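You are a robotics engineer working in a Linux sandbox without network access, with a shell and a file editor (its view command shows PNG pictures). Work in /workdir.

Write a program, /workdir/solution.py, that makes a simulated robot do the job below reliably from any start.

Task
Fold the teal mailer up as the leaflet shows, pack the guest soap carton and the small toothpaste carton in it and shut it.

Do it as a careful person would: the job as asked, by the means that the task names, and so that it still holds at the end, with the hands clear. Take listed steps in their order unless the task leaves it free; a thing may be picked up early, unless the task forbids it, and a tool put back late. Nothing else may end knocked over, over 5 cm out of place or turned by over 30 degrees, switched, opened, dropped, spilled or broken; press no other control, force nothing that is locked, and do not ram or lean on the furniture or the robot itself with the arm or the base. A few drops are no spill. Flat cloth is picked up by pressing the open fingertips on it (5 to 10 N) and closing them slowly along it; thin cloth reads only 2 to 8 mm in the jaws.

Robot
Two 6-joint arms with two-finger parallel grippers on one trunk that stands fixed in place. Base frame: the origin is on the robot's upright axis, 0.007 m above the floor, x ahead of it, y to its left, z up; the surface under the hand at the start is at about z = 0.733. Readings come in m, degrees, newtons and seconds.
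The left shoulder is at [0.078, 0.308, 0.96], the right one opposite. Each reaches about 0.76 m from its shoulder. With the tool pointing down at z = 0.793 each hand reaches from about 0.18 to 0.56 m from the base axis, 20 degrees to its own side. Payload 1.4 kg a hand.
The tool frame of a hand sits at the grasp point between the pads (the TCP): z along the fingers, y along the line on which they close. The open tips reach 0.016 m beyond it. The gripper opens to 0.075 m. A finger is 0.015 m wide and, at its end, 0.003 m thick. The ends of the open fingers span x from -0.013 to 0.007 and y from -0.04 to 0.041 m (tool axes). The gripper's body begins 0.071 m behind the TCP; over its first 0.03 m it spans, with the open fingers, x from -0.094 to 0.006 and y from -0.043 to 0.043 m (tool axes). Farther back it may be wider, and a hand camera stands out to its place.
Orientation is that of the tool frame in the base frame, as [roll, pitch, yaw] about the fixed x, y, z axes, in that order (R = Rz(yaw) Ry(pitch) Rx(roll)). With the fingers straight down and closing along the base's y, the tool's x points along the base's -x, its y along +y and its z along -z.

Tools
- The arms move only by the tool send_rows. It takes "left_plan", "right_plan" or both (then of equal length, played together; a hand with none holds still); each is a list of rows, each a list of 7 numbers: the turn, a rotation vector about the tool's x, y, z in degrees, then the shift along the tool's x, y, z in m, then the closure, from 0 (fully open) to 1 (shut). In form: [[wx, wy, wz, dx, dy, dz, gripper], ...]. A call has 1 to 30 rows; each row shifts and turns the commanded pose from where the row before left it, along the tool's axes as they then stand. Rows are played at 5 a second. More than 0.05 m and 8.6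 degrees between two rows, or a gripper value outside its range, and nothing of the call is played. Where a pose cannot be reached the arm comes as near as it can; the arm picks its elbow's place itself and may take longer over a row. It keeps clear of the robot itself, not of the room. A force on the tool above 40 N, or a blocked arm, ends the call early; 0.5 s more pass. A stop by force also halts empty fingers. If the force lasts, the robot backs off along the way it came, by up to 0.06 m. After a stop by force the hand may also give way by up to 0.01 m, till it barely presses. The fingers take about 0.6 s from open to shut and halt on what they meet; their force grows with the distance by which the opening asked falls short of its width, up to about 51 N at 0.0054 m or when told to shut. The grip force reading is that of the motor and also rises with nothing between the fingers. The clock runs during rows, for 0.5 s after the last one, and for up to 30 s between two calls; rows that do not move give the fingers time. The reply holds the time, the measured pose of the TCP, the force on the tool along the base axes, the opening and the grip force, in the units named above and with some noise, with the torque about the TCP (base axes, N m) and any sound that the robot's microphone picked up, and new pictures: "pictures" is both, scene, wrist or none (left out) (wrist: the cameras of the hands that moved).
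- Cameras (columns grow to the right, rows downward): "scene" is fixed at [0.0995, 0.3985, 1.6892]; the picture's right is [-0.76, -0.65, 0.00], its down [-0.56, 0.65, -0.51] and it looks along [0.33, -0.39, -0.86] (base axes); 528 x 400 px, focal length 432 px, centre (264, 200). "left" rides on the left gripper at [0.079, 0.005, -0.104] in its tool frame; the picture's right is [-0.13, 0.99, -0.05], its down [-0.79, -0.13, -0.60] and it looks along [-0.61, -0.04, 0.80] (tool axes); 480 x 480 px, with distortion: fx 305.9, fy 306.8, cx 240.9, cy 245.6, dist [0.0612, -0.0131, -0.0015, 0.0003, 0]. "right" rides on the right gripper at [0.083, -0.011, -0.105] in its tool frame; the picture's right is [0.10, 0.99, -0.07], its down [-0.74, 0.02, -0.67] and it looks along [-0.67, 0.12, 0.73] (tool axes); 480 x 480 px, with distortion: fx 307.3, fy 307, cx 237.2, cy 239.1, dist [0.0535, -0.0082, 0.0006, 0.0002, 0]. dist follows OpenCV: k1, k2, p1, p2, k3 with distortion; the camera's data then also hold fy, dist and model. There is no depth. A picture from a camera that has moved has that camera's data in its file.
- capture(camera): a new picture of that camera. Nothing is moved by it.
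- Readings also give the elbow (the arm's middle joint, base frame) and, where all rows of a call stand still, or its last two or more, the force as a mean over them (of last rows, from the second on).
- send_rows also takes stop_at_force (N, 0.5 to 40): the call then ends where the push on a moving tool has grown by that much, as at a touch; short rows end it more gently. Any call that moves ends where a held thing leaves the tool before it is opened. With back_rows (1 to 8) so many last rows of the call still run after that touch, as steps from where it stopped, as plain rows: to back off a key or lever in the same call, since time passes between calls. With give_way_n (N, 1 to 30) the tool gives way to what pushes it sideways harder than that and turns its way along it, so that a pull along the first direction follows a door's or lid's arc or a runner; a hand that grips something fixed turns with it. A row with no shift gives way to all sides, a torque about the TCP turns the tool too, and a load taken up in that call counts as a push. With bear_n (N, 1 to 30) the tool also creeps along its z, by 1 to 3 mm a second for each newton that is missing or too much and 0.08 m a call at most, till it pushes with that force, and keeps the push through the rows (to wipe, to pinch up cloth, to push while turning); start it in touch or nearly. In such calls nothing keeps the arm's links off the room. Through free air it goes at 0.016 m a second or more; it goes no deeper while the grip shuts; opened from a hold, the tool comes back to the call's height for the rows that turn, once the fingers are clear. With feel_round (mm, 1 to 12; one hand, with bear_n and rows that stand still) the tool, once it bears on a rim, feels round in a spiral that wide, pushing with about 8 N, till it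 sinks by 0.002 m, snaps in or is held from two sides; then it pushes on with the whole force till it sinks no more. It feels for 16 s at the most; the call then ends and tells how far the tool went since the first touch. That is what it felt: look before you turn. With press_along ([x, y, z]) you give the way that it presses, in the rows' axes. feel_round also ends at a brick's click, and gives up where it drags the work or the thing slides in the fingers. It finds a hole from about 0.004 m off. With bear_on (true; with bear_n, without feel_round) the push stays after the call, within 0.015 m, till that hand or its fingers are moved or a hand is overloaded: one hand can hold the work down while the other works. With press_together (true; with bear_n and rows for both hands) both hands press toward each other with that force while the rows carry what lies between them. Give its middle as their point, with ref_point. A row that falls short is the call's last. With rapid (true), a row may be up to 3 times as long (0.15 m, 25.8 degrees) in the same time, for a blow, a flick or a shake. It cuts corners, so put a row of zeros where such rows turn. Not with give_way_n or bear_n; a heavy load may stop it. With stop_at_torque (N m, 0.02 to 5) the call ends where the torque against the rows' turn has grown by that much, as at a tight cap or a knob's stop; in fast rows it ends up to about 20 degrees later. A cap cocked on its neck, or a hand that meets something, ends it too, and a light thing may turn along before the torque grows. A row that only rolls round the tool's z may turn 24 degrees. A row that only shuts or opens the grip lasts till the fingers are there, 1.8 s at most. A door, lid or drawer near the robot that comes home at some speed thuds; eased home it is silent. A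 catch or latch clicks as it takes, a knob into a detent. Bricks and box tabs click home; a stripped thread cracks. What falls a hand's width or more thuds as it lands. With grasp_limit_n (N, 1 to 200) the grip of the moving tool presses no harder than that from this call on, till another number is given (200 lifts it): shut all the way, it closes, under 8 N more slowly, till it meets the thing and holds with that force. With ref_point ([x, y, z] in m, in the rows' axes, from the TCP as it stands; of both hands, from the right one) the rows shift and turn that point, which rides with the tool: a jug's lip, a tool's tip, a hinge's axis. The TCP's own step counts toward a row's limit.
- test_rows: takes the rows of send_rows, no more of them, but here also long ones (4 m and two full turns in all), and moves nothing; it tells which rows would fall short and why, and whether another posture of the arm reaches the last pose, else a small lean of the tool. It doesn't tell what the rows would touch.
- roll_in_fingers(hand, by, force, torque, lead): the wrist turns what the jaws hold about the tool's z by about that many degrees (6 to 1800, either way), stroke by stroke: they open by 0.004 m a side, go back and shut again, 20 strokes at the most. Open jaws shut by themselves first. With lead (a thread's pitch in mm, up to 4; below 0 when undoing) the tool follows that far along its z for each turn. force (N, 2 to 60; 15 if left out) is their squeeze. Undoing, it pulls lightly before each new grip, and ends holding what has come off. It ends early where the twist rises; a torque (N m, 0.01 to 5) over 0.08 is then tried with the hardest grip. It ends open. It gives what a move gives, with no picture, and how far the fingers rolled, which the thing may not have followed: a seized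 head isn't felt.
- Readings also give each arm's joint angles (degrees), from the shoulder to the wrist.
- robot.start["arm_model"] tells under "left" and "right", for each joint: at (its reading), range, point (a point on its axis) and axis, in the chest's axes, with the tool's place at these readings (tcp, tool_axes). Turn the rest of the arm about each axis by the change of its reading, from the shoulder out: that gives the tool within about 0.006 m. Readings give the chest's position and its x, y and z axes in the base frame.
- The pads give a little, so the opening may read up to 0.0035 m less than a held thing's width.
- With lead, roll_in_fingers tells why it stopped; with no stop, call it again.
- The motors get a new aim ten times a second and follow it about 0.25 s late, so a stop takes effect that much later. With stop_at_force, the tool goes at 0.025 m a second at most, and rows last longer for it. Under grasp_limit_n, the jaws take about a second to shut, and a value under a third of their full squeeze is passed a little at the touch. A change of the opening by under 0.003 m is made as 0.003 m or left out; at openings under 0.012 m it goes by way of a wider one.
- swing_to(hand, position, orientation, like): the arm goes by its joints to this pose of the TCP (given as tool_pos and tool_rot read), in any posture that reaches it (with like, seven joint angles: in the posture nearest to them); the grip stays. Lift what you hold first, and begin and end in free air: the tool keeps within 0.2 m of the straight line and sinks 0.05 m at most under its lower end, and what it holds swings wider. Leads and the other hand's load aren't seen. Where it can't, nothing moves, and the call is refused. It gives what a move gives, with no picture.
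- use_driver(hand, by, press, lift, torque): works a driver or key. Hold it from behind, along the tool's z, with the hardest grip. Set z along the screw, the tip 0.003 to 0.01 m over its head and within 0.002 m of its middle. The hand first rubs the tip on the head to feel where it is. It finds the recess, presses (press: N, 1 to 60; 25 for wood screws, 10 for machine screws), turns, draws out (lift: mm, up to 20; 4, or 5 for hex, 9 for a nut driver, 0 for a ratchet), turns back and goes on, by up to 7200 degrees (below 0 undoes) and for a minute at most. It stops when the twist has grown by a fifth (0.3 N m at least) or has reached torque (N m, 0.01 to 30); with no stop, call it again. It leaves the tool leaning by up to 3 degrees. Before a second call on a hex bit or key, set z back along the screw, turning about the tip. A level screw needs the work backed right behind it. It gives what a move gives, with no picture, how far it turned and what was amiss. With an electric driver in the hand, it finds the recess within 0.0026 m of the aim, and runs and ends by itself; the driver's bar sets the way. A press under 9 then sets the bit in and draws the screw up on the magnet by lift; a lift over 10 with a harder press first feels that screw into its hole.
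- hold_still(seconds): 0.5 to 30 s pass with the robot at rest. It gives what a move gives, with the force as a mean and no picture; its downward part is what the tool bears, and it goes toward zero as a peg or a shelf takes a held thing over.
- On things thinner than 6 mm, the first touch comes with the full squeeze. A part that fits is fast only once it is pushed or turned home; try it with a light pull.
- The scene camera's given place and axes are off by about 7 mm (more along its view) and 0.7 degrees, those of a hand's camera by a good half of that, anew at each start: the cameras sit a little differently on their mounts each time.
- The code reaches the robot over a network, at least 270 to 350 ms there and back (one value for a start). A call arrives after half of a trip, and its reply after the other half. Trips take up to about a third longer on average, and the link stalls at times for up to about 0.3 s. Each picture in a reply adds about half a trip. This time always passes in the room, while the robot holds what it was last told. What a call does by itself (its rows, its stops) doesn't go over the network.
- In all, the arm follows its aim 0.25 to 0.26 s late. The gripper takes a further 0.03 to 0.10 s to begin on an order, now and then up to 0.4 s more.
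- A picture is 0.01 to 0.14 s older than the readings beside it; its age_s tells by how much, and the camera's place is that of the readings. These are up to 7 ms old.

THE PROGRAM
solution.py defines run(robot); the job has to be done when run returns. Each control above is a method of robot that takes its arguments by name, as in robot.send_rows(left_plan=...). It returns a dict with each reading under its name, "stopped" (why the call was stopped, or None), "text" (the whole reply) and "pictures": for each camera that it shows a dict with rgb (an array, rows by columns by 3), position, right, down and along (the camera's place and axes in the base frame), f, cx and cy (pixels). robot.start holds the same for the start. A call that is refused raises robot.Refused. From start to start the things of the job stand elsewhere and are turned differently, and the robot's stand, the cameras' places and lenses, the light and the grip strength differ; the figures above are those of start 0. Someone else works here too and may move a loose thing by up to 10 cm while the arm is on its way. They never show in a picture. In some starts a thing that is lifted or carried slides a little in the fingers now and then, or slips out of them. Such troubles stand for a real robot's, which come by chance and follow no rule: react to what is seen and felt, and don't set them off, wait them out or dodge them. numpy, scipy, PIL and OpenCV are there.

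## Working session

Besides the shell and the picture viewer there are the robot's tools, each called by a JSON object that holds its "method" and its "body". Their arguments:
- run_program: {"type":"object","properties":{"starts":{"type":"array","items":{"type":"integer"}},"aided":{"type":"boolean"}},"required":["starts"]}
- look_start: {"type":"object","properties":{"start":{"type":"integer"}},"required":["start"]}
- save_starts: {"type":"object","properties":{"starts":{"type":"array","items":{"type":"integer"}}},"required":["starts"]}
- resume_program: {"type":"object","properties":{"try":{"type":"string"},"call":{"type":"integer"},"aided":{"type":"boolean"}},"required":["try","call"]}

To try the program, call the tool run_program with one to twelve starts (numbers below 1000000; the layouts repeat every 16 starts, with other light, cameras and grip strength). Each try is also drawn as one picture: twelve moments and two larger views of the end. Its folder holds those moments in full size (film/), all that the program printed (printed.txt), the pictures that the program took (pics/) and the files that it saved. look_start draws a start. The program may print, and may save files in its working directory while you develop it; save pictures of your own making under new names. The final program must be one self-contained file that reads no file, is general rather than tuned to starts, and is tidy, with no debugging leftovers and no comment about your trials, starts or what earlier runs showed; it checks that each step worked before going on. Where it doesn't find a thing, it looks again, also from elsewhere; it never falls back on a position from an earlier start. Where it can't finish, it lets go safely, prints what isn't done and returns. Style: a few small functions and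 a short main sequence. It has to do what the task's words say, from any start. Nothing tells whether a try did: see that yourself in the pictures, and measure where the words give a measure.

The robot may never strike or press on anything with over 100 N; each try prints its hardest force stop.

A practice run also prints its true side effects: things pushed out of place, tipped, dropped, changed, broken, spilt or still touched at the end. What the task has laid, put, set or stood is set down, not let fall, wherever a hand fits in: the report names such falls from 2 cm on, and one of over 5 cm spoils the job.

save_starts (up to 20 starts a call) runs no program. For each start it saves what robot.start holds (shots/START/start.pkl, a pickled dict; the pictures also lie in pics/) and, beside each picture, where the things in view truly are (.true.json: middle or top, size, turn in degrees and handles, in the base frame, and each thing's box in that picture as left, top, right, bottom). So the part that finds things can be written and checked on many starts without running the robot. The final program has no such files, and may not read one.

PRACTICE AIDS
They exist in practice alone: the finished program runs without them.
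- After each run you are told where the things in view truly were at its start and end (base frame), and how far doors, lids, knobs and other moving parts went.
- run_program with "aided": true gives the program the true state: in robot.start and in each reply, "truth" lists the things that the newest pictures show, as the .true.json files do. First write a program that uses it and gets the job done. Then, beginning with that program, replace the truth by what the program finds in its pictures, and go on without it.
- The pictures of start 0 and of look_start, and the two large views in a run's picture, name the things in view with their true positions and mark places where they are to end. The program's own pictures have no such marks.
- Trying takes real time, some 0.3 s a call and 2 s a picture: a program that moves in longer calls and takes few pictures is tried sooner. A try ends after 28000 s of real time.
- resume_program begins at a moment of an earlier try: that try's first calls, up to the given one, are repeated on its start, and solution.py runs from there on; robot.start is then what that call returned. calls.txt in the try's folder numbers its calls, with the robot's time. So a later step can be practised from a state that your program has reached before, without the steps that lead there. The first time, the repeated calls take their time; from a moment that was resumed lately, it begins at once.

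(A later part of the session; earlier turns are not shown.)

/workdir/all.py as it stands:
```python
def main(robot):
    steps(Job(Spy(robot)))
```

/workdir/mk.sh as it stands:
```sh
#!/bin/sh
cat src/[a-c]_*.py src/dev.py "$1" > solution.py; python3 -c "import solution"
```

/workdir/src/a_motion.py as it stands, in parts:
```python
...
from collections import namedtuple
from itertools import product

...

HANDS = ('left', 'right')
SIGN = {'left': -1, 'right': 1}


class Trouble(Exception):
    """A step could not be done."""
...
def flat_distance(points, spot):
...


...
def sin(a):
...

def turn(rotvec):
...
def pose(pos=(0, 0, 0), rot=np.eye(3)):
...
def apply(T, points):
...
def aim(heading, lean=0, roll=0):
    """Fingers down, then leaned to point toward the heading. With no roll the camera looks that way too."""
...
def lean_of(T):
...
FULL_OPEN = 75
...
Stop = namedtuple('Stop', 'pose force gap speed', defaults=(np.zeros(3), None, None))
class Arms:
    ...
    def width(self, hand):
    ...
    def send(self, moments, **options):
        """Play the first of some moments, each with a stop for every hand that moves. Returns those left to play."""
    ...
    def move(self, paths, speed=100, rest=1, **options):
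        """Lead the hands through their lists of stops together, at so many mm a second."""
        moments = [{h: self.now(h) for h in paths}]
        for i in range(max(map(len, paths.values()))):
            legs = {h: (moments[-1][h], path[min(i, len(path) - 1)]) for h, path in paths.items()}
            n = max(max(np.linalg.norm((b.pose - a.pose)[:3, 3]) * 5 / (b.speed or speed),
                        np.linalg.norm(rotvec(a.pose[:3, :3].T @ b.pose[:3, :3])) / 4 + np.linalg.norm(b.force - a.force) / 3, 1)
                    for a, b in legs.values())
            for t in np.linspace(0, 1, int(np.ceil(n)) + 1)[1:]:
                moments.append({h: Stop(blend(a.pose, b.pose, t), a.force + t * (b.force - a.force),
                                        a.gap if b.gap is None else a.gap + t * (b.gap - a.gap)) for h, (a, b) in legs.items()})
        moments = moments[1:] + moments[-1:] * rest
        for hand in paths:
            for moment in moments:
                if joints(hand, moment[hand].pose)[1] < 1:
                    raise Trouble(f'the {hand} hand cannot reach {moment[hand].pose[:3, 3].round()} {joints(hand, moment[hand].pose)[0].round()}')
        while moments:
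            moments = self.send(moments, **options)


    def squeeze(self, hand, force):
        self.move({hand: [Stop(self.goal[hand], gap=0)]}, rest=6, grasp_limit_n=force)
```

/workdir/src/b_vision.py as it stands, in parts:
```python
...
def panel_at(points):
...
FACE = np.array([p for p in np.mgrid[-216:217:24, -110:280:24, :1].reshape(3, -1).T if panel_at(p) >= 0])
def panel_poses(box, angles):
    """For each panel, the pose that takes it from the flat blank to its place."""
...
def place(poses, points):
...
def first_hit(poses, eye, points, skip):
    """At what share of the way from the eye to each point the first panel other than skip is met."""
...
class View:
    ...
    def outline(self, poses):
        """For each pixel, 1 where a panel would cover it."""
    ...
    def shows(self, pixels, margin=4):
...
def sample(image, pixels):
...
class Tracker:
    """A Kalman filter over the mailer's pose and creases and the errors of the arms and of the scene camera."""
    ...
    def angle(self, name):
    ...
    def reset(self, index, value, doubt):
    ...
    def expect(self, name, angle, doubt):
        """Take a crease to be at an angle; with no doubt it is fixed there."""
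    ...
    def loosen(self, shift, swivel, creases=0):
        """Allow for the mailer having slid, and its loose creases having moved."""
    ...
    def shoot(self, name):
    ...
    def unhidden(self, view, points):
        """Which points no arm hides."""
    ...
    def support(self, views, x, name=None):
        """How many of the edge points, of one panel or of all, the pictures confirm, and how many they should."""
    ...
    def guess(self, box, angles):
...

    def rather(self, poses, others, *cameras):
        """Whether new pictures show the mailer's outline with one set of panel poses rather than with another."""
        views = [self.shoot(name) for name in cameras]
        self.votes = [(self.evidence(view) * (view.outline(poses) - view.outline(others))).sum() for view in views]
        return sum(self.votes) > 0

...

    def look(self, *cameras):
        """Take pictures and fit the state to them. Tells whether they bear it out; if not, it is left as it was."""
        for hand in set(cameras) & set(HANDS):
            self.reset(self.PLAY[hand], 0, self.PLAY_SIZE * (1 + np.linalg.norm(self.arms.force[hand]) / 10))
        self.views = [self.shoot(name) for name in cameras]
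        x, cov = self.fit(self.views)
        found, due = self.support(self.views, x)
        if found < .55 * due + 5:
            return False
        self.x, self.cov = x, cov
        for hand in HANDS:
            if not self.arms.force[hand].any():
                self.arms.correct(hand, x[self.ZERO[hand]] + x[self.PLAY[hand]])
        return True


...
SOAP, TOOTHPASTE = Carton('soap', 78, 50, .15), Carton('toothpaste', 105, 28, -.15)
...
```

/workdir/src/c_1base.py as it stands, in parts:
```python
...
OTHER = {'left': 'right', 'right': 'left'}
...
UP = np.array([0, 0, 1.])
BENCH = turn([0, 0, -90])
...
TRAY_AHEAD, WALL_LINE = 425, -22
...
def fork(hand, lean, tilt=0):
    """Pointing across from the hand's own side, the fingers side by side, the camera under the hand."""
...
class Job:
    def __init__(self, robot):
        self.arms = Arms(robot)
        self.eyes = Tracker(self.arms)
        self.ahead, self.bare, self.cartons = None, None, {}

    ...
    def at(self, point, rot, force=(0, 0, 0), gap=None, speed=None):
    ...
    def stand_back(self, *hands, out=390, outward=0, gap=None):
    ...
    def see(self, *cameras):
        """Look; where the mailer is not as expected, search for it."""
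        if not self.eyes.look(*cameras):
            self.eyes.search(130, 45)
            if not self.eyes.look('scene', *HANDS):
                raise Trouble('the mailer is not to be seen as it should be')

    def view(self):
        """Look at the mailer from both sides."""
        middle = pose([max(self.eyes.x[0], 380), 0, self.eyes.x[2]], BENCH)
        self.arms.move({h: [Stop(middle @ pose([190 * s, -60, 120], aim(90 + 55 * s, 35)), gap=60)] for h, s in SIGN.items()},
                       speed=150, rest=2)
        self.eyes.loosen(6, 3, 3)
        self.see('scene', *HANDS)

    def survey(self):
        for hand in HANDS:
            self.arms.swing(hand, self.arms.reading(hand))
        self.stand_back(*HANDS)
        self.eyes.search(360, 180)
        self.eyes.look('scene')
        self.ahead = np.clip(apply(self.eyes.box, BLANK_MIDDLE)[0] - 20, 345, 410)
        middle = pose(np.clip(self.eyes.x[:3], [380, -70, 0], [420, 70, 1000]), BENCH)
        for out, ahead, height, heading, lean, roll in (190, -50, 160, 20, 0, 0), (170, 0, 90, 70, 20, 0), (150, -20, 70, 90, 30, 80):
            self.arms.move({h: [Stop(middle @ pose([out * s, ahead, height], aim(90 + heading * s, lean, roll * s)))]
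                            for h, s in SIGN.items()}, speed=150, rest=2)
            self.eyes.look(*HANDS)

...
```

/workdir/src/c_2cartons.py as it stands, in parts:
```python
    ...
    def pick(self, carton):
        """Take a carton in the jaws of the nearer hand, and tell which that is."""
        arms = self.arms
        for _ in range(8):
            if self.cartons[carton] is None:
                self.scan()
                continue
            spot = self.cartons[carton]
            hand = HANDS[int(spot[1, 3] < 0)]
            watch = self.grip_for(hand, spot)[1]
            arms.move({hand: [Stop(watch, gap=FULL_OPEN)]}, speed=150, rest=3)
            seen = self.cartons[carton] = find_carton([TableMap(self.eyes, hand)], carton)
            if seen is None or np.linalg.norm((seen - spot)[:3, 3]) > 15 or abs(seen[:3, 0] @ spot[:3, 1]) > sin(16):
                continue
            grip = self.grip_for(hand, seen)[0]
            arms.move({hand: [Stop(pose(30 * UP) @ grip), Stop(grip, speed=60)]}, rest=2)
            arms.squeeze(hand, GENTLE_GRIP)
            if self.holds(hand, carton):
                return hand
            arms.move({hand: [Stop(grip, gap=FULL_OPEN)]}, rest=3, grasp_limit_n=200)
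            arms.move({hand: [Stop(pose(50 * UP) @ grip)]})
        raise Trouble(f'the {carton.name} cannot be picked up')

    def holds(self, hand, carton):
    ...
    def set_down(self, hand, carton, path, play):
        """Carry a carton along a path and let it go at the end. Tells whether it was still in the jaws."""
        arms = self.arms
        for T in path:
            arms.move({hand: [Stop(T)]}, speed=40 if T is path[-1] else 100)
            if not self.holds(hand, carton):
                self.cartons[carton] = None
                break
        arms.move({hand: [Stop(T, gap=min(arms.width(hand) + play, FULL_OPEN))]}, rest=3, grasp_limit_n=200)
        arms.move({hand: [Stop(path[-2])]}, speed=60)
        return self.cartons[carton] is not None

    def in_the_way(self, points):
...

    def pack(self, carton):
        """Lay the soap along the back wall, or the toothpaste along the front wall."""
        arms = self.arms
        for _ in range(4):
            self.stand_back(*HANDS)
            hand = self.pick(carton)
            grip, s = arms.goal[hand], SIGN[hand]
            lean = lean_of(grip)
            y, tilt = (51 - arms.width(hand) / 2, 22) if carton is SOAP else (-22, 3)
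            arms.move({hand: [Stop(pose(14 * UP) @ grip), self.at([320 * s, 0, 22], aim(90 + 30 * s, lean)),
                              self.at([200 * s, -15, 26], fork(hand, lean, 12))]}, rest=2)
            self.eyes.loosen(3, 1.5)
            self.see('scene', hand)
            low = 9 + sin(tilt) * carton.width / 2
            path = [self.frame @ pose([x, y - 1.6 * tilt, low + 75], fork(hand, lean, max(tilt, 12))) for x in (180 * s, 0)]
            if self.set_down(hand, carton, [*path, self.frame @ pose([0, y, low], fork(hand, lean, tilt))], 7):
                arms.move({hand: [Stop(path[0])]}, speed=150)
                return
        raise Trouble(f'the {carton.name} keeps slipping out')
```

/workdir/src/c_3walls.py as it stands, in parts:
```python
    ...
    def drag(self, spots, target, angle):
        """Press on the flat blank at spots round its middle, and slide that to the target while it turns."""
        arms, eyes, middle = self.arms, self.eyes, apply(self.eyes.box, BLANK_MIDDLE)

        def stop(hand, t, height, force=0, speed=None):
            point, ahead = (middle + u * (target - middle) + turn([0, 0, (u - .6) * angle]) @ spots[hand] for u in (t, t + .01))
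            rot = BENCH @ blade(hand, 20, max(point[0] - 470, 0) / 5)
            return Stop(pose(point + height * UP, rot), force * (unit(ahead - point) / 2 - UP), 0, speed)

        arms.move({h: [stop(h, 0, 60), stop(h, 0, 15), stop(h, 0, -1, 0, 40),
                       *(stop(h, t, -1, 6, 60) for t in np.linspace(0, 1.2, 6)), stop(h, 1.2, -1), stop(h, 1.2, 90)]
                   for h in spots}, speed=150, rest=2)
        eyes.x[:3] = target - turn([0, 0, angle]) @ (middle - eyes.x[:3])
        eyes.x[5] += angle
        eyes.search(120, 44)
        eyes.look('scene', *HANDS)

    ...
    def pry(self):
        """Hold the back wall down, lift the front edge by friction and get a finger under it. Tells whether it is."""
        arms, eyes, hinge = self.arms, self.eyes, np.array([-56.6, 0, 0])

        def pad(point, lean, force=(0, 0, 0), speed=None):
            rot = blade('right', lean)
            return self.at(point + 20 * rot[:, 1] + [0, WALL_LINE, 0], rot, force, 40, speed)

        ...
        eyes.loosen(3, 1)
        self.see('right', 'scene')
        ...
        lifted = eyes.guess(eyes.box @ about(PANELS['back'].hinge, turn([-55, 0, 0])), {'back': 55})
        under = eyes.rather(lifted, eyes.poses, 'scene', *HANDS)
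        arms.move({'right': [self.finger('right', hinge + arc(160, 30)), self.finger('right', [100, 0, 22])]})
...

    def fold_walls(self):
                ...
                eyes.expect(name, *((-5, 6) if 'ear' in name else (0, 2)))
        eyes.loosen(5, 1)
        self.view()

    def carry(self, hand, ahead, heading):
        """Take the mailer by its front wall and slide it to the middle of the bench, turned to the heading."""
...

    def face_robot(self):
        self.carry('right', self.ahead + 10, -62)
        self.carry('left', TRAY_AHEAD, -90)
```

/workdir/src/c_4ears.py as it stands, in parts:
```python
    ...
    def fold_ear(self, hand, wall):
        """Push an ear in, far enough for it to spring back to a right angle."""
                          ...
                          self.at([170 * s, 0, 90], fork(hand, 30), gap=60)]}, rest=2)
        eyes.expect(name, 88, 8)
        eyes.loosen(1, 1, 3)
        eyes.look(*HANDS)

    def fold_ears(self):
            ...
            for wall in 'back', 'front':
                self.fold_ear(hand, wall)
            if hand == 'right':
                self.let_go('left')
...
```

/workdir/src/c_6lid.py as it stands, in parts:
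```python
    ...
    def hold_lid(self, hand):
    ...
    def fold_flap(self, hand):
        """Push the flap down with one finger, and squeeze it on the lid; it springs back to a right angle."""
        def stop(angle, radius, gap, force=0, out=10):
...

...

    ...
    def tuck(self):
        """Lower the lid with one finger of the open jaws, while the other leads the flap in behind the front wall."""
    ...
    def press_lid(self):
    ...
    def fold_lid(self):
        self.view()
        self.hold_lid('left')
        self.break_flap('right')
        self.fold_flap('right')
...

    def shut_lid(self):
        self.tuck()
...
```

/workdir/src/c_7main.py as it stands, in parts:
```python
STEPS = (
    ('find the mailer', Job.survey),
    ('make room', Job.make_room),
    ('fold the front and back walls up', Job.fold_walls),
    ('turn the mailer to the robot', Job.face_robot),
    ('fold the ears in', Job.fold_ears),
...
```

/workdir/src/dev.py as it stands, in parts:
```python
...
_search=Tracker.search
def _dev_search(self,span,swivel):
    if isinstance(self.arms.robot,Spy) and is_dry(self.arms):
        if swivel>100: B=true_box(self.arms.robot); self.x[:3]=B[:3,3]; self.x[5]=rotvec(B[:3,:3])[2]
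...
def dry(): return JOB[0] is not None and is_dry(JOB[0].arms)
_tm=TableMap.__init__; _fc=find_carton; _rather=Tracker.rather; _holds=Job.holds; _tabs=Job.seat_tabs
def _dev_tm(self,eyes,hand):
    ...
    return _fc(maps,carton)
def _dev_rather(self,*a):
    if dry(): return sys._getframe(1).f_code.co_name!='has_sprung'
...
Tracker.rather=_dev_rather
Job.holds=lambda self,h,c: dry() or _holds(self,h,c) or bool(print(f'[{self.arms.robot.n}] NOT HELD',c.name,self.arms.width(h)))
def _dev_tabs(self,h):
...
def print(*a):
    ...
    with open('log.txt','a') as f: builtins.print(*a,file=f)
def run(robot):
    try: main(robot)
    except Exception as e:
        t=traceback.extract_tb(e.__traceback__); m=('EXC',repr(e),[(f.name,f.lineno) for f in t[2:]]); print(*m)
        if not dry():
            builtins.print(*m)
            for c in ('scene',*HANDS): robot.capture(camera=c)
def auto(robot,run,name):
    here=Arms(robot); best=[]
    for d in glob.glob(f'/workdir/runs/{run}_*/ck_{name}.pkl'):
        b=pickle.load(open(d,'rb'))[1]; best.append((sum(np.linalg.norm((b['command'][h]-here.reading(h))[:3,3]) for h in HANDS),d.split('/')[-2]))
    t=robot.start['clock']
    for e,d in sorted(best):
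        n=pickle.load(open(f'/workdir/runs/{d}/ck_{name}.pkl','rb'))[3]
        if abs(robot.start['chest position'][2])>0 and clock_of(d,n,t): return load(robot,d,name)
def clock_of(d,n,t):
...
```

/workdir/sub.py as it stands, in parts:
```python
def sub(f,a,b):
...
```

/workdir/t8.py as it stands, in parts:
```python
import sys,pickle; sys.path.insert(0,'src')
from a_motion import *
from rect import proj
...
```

```bash
cd /workdir && python3 - <<'EOF'
from sub import sub
s=open('src/b_vision.py').read()
a=s.index("    def rather("); b=s.index("    def look(")
s=s[:a]+'''    def choose(self, options, *cameras):
        """Which of several sets of panel poses best matches the mailer's outline in new pictures."""
        scores = np.zeros(len(options))
        for view in map(self.shoot, cameras):
            evidence = self.evidence(view)
            scores += [(evidence * view.outline(poses)).sum() for poses in options]
        return int(scores.argmax())

    def gauge(self, name, angles):
        """Take a crease to be near that one of some angles which its outline shows."""
        self.expect(name, angles[self.choose([self.guess(self.box, {name: a}) for a in angles], *HANDS)], 6)

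    def search(self, span, swivel, *cameras):
        """Find the mailer anew: where, near its last place, its panels best cover the pictures' teal."""
        shape = place(panel_poses(np.eye(4), self.x[self.CREASES])[panel_at(FACE)], FACE)
        spots = self.x[:3] + np.mgrid[-span:span:10, -span:span:10, :1].reshape(3, -1).T
        headings = self.x[5] + np.arange(-swivel, swivel, 5)
        scores = np.zeros((len(headings), len(spots)))
        for view in map(self.shoot, cameras):
            evidence = cv2.blur(self.evidence(view), (9, 9))
            for row, heading in zip(scores, headings):
                pixels = view.pixels(spots[:, None] + shape @ turn([0, 0, heading]).T)
                row += cv2.remap(evidence, np.float32(pixels), None, cv2.INTER_NEAREST).mean(1)
        i, k = np.unravel_index(scores.argmax(), scores.shape)
        self.reset([0, 1, 5], [*spots[k, :2], headings[i]], [10, 10, 3])

'''+s[b:]
open('src/b_vision.py','w').write(s)
sub('1base',"""        if not self.eyes.look(*cameras):
            self.eyes.search(130, 45)
            if not self.eyes.look('scene', *HANDS):
""","""        if not (self.eyes.look(*cameras) or self.eyes.look(*CAMERAS)):
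            self.eyes.search(130, 45, *CAMERAS)
            if not self.eyes.look(*CAMERAS):
""")
s=open('src/c_1base.py').read()
a=s.index("    def view("); b=s.index("    def survey(")
s=s[:a]+'''    def watch(self, *hands):
        """Bring hands to where their cameras have the whole mailer in view."""
        middle = pose([max(self.eyes.x[0], 380), 0, self.eyes.x[2]], BENCH)
        self.arms.move({h: [Stop(middle @ pose([190 * SIGN[h], -60, 120], aim(90 + 55 * SIGN[h], 35)), gap=60)] for h in hands},
                       speed=150, rest=2)
        self.eyes.loosen(6, 3, 3)

    def view(self):
        self.watch(*HANDS)
        self.see(*CAMERAS)

    def require(self, low, high, *names):
        """Check that the last pictures showed these panels folded to between two angles."""
        for name in names:
            found, due = self.eyes.support(self.eyes.views, self.eyes.x, name)
            if found < .3 * due - 2 or not low < self.eyes.angle(name) < high:
                raise Trouble(f'the {name} panel has not stayed folded')

'''+s[b:]
s=s.replace("search(360, 180)","search(360, 180, 'scene')")
open('src/c_1base.py','w').write(s)
sub('a_motion',"HANDS = ('left', 'right')\n","HANDS = ('left', 'right')\nCAMERAS = ('scene', *HANDS)\n")
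sub('a_motion',"moments = self.send(moments, **options)\n\n\n","moments = self.send(moments, **options)\n\n")
sub('3walls',"eyes.search(120, 44)\n        eyes.look('scene', *HANDS)","eyes.search(120, 44, 'scene')\n        self.see(*CAMERAS)")
sub('3walls',"eyes.rather(lifted, eyes.poses, 'scene', *HANDS)","eyes.choose([eyes.poses, lifted], *CAMERAS) == 1")
sub('3walls',"""        eyes.loosen(5, 1)
        self.view()
""","""        eyes.loosen(5, 1)
        self.view()
        self.require(65, 105, 'front', 'back')
""")
sub('3walls',"""    def face_robot(self):
        self.carry('right', self.ahead + 10, -62)
        self.carry('left', TRAY_AHEAD, -90)
""","""    def centre(self):
        \"\"\"Bring the mailer to face the robot from the middle of the bench, unless it does.\"\"\"
        for _ in range(4):
            if flat_distance(self.eyes.x[:2], [TRAY_AHEAD, 0]) < 30 and abs(self.eyes.x[5] + 90) < 10:
                return
            self.carry('left', TRAY_AHEAD, -90)
        raise Trouble('the mailer does not slide into place')

    def face_robot(self):
        self.carry('right', self.ahead + 10, -62)
        self.centre()
""")
sub('4ears',"""        eyes.expect(name, 88, 8)
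        eyes.loosen(1, 1, 3)
        eyes.look(*HANDS)
""","""        eyes.gauge(name, (0, 88))
        eyes.loosen(1, 1, 4)
        eyes.look(*HANDS)
        return eyes.angle(name) > 60
""")
sub('4ears','to a right angle."""','to a right angle. Tells whether it has."""')
sub('4ears',"""                self.fold_ear(hand, wall)
""","""                if not any(self.fold_ear(hand, wall) for _ in range(3)):
                    raise Trouble(f'the {hand} {wall} ear does not stay folded')
""")
s=open('src/c_2cartons.py').read()
a=s.index("    def pack(")
s=s[:a]+'''    def lies_inside(self, hand, y):
        """Whether a hand above the mailer sees a carton along a line of its floor."""
        view = self.eyes.shoot(hand)
        points = apply(self.frame, np.mgrid[-75:76:5, y - 20:y + 21:5, 20:21].reshape(3, -1).T)
        seen = self.eyes.unhidden(view, points) & (first_hit(self.eyes.poses, view.camera[:3, 3], points, -1) > 1)
        seen &= view.shows(view.pixels(points))
        return sample(view.teal, view.pixels(points[seen])).sum() < .8 * seen.sum()

    def pack(self, carton):
        """Lay the soap along the back wall, or the toothpaste along the front wall."""
        arms = self.arms
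        for _ in range(4):
            self.stand_back(*HANDS)
            hand = self.pick(carton)
            grip, s = arms.goal[hand], SIGN[hand]
            lean = lean_of(grip)
            y, tilt = (51 - arms.width(hand) / 2, 22) if carton is SOAP else (-22, 3)
            self.watch(OTHER[hand])
            arms.move({hand: [Stop(pose(14 * UP) @ grip), self.at([320 * s, 0, 22], aim(90 + 30 * s, lean)),
                              self.at([200 * s, -15, 26], fork(hand, lean, 12))]}, rest=2)
            self.see(*CAMERAS)
            low = 9 + sin(tilt) * carton.width / 2
            path = [self.frame @ pose([x, y - 1.6 * tilt, low + 75], fork(hand, lean, max(tilt, 12))) for x in (180 * s, 0)]
            self.set_down(hand, carton, [*path, self.frame @ pose([0, y, low], fork(hand, lean, tilt))], 7)
            packed = self.lies_inside(hand, y)
            arms.move({hand: [Stop(path[0])]}, speed=150)
            if packed:
                return
        raise Trouble(f'the {carton.name} keeps slipping out')
'''
open('src/c_2cartons.py','w').write(s)
sub('2cartons',"""            if not self.holds(hand, carton):
                self.cartons[carton] = None
                break
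""","""            held = self.holds(hand, carton)
            if not held:
                break
""")
sub('2cartons',"""        arms.move({hand: [Stop(path[-2])]}, speed=60)
        return self.cartons[carton] is not None
""","""        self.cartons[carton], self.laden = None, None
        arms.move({hand: [Stop(path[-2])]}, speed=60, rest=2)
        return held
""")
sub('2cartons',"""            if self.holds(hand, carton):
                return hand
""","""            if self.holds(hand, carton):
                self.laden = hand
                return hand
""")
sub('1base',"self.ahead, self.bare, self.cartons = None, None, {}","self.ahead, self.bare, self.laden, self.cartons = None, None, None, {}")
sub('6lid',"""        self.view()
        self.hold_lid('left')""","""        self.view()
        self.centre()
        self.hold_lid('left')""")
s=open('src/c_6lid.py').read()
a=s.index("    def shut_lid(")
s=s[:a].rstrip()+'''
        self.require(45, 105, 'flap')
        self.require(75, 135, 'wing+', 'wing-')

    def shut_lid(self):
        eyes = self.eyes
        for _ in range(4):
            if eyes.angle('lid') < 70:
                self.tuck()
            self.press_lid()
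            self.watch(*HANDS)
            eyes.expect('flap', 90, 0)
            eyes.gauge('lid', (25, 40, 55, 70, 89))
            if eyes.angle('lid') < 60:
                eyes.gauge('flap', (50, 65, 80, 95))
            self.see(*CAMERAS)
            if eyes.angle('lid') > 86:
                return
        raise Trouble('the lid does not stay shut')

    def give_up(self, hand):
        """Set down what a hand carries, let go and draw it back."""
        arms, T = self.arms, self.arms.goal[hand]
        if hand == self.laden:
            with suppress(Trouble):
                arms.move({hand: [Stop(pose((self.eyes.x[2] + 8 - T[2, 3]) * UP) @ T)]}, stop_at_force=10)
        T = arms.goal[hand]
        arms.move({hand: [Stop(T, gap=min(arms.width(hand) + 25, FULL_OPEN))]}, rest=3, grasp_limit_n=200)
        arms.move({hand: [Stop(pose(20 * UP) @ T @ pose(-70 * UP))]})
'''
open('src/c_6lid.py','w').write(s)
sub('a_motion',"from itertools","from contextlib import suppress\nfrom itertools")
open('src/c_7main.py','a').write('''

def run(robot):
    job = Job(robot)
    for done, (_, step) in enumerate(STEPS):
        try:
            step(job)
        except (Trouble, robot.Refused) as trouble:
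            print(f'Stopped, as {trouble}. Not done:', '; '.join(name for name, _ in STEPS[done:]))
            for hand in HANDS:
                with suppress(Trouble, robot.Refused):
                    job.give_up(hand)
            return
    print('The mailer is folded, packed and shut.')
''')
sub('dev',"def _dev_search(self,span,swivel):","def _dev_search(self,span,swivel,*c):")
sub('dev',"    _search(self,span,swivel)\n","    _search(self,span,swivel,*c)\n    if len(c)>1: print('SEARCH',self.x[[0,1,5]])\n")
s=open('src/dev.py').read()
a=s.index("def _dev_rather"); b=s.index("Job.holds=")
s=s[:a]+'''def _dev_choose(self,o,*a):
    if dry(): return len(o)-1
    r=_choose(self,o,*a)
    if r!=len(o)-1: print(f'[{self.arms.robot.n}] CHOOSE',r,'of',len(o))
    return r
Tracker.choose=_dev_choose
_inside=Job.lies_inside; _require=Job.require
Job.lies_inside=lambda self,h,y: dry() or _inside(self,h,y) or bool(print(f'[{self.arms.robot.n}] NOT INSIDE'))
def _dev_require(self,lo,hi,*n):
    if dry(): return
    print('require',*['%s %.0f %d/%d'%(k,self.eyes.angle(k),*self.eyes.support(self.eyes.views,self.eyes.x,k)) for k in n]); _require(self,lo,hi,*n)
Job.require=_dev_require
'''+s[b:]
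s=s.replace("_rather=Tracker.rather","_choose=Tracker.choose")
open('src/dev.py','w').write(s)
EOF
./mk.sh all.py && python3 dry.py 0 5 2>&1 | cut -c1-200 | head -90
```

```text
#### start 0
== ck 1 call 6
== ck 2 call 34
  !! call 64 fold r body/lid  -12 @1; r body/flap  -12 @1; r cyl/flap  -6 @1; r motor/flap  -11 @1
  !! call 66 fold_walls r fing/lid  -9 @11; r cyl/flap  -18 @11
  !! call 67 fold_walls r fing/flap  -7 @6
== ck 3 call 68
  !! call 70 carry r fing/wing+  -1 @4; r body/wing+  -4 @4
== ck 4 call 83
  !! call 85 hold_front l fing/front  -4 @10
  !! call 113 hold_front r fing/front  -4 @10
== ck 5 call 136
  !! call 140 hold_side l fing/back ear-  -1 @8; arms motor-motor -1 @8
  !! call 151 fold r fing/inner+  -1 @3
  !! call 154 fold_side r fing/inner+  -7 @2
  !! call 157 fold_side r body/inner+  -10 @1
  !! call 158 fold_side arms motor-motor -3 @2
  !! call 159 fold_side r cyl/inner+  -1 @1
  !! call 161 seat_tabs r fing/front ear+  -3 @4; r fing/outer+  -6 @4; r fing/top+  -6 @4; r fing/inner+  -7 @4
  !! call 162 seat_tabs r fing/back ear+  -1 @0; r cyl/inner+  -9 @0
  !! call 166 hold_side r fing/outer+  -3 @12; r fing/top+  -3 @7; r fing/inner+  -3 @12
  !! call 177 fold l fing/inner-  -1 @3
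  !! call 180 fold_side l fing/inner-  -7 @2
  !! call 183 fold_side l body/inner-  -10 @1
  !! call 184 fold_side arms motor-motor -3 @2
  !! call 185 fold_side l cyl/inner-  -1 @1
  !! call 187 seat_tabs l fing/outer-  -6 @4; l fing/top-  -6 @4; l fing/inner-  -7 @4; l fing/front ear-  -3 @4
  !! call 188 seat_tabs l fing/back ear-  -1 @0; l cyl/inner-  -9 @0
== ck 6 call 193
  !! call 205 set_down l motor/flap  -5 @11
== ck 7 call 208
== ck 8 call 224
  !! call 230 break_flap r fing/flap  -1 @0
  !! call 234 fold_flap r body/flap  -10 @15
  !! call 241 fold_wing r fing/wing+  -2 @1
  !! call 244 fold_wing r body/wing+  -1 @1
  !! call 245 fold_wing r fing/wing+  -2 @0; r fing/lid  -2 @0
  !! call 252 fold_wing l fing/wing-  -2 @2
  !! call 255 fold_wing l body/wing-  -1 @1
  !! call 256 fold_wing l fing/wing-  -2 @12; l fing/lid  -2 @0
== ck 9 call 264
  !! call 270 tuck r fing/flap  -4 @5
== ck 10 call 282
rows 2396 calls 282
#### start 5
== ck 1 call 6
== ck 2 call 34
  !! call 60 fold r body/lid  -12 @1; r body/flap  -12 @1; r cyl/flap  -6 @1; r motor/flap  -8 @1
  !! call 62 fold_walls r fing/lid  -10 @11; r cyl/flap  -22 @11
  !! call 63 fold_walls r fing/flap  -10 @13
== ck 3 call 64
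  !! call 66 carry r fing/wing+  -5 @4; r body/wing+  -9 @4; r motor/flap  -4 @4
== ck 4 call 79
  !! call 81 hold_front l fing/front  -4 @10
  !! call 109 hold_front r fing/front  -4 @10
== ck 5 call 132
  !! call 136 hold_side l fing/back ear-  -1 @8; arms motor-motor -1 @8
  !! call 147 fold r fing/inner+  -1 @3
  !! call 153 fold_side r body/inner+  -10 @1
  !! call 154 fold_side arms motor-motor -3 @2
  !! call 155 fold_side r cyl/inner+  -1 @1
  !! call 157 seat_tabs r fing/front ear+  -3 @4; r fing/outer+  -6 @4; r fing/top+  -6 @4; r fing/inner+  -7 @4
  !! call 158 seat_tabs r fing/back ear+  -1 @0; r cyl/inner+  -9 @0
  !! call 162 hold_side r fing/outer+  -3 @12; r fing/top+  -3 @7; r fing/inner+  -3 @12
  !! call 173 fold l fing/inner-  -1 @3
  !! call 179 fold_side l body/inner-  -10 @1
  !! call 180 fold_side arms motor-motor -3 @2
  !! call 181 fold_side l cyl/inner-  -1 @1
  !! call 183 seat_tabs l fing/outer-  -6 @4; l fing/top-  -6 @4; l fing/inner-  -7 @4; l fing/front ear-  -3 @4
  !! call 184 seat_tabs l fing/back ear-  -1 @0; l cyl/inner-  -9 @0
== ck 6 call 189
  !! call 201 set_down l motor/flap  -5 @11
== ck 7 call 204
== ck 8 call 220
  !! call 226 break_flap r fing/flap  -1 @0
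  !! call 230 fold_flap r body/flap  -10 @15
  !! call 237 fold_wing r fing/wing+  -2 @1
  !! call 240 fold_wing r body/wing+  -1 @1
  !! call 241 fold_wing r fing/wing+  -2 @0; r fing/lid  -2 @0
  !! call 248 fold_wing l fing/wing-  -2 @1
  !! call 251 fold_wing l body/wing-  -1 @1
  !! call 252 fold_wing l fing/wing-  -2 @0; l fing/lid  -2 @0
== ck 9 call 260
  !! call 266 tuck r fing/flap  -4 @5
== ck 10 call 278
rows 2318 calls 278
```

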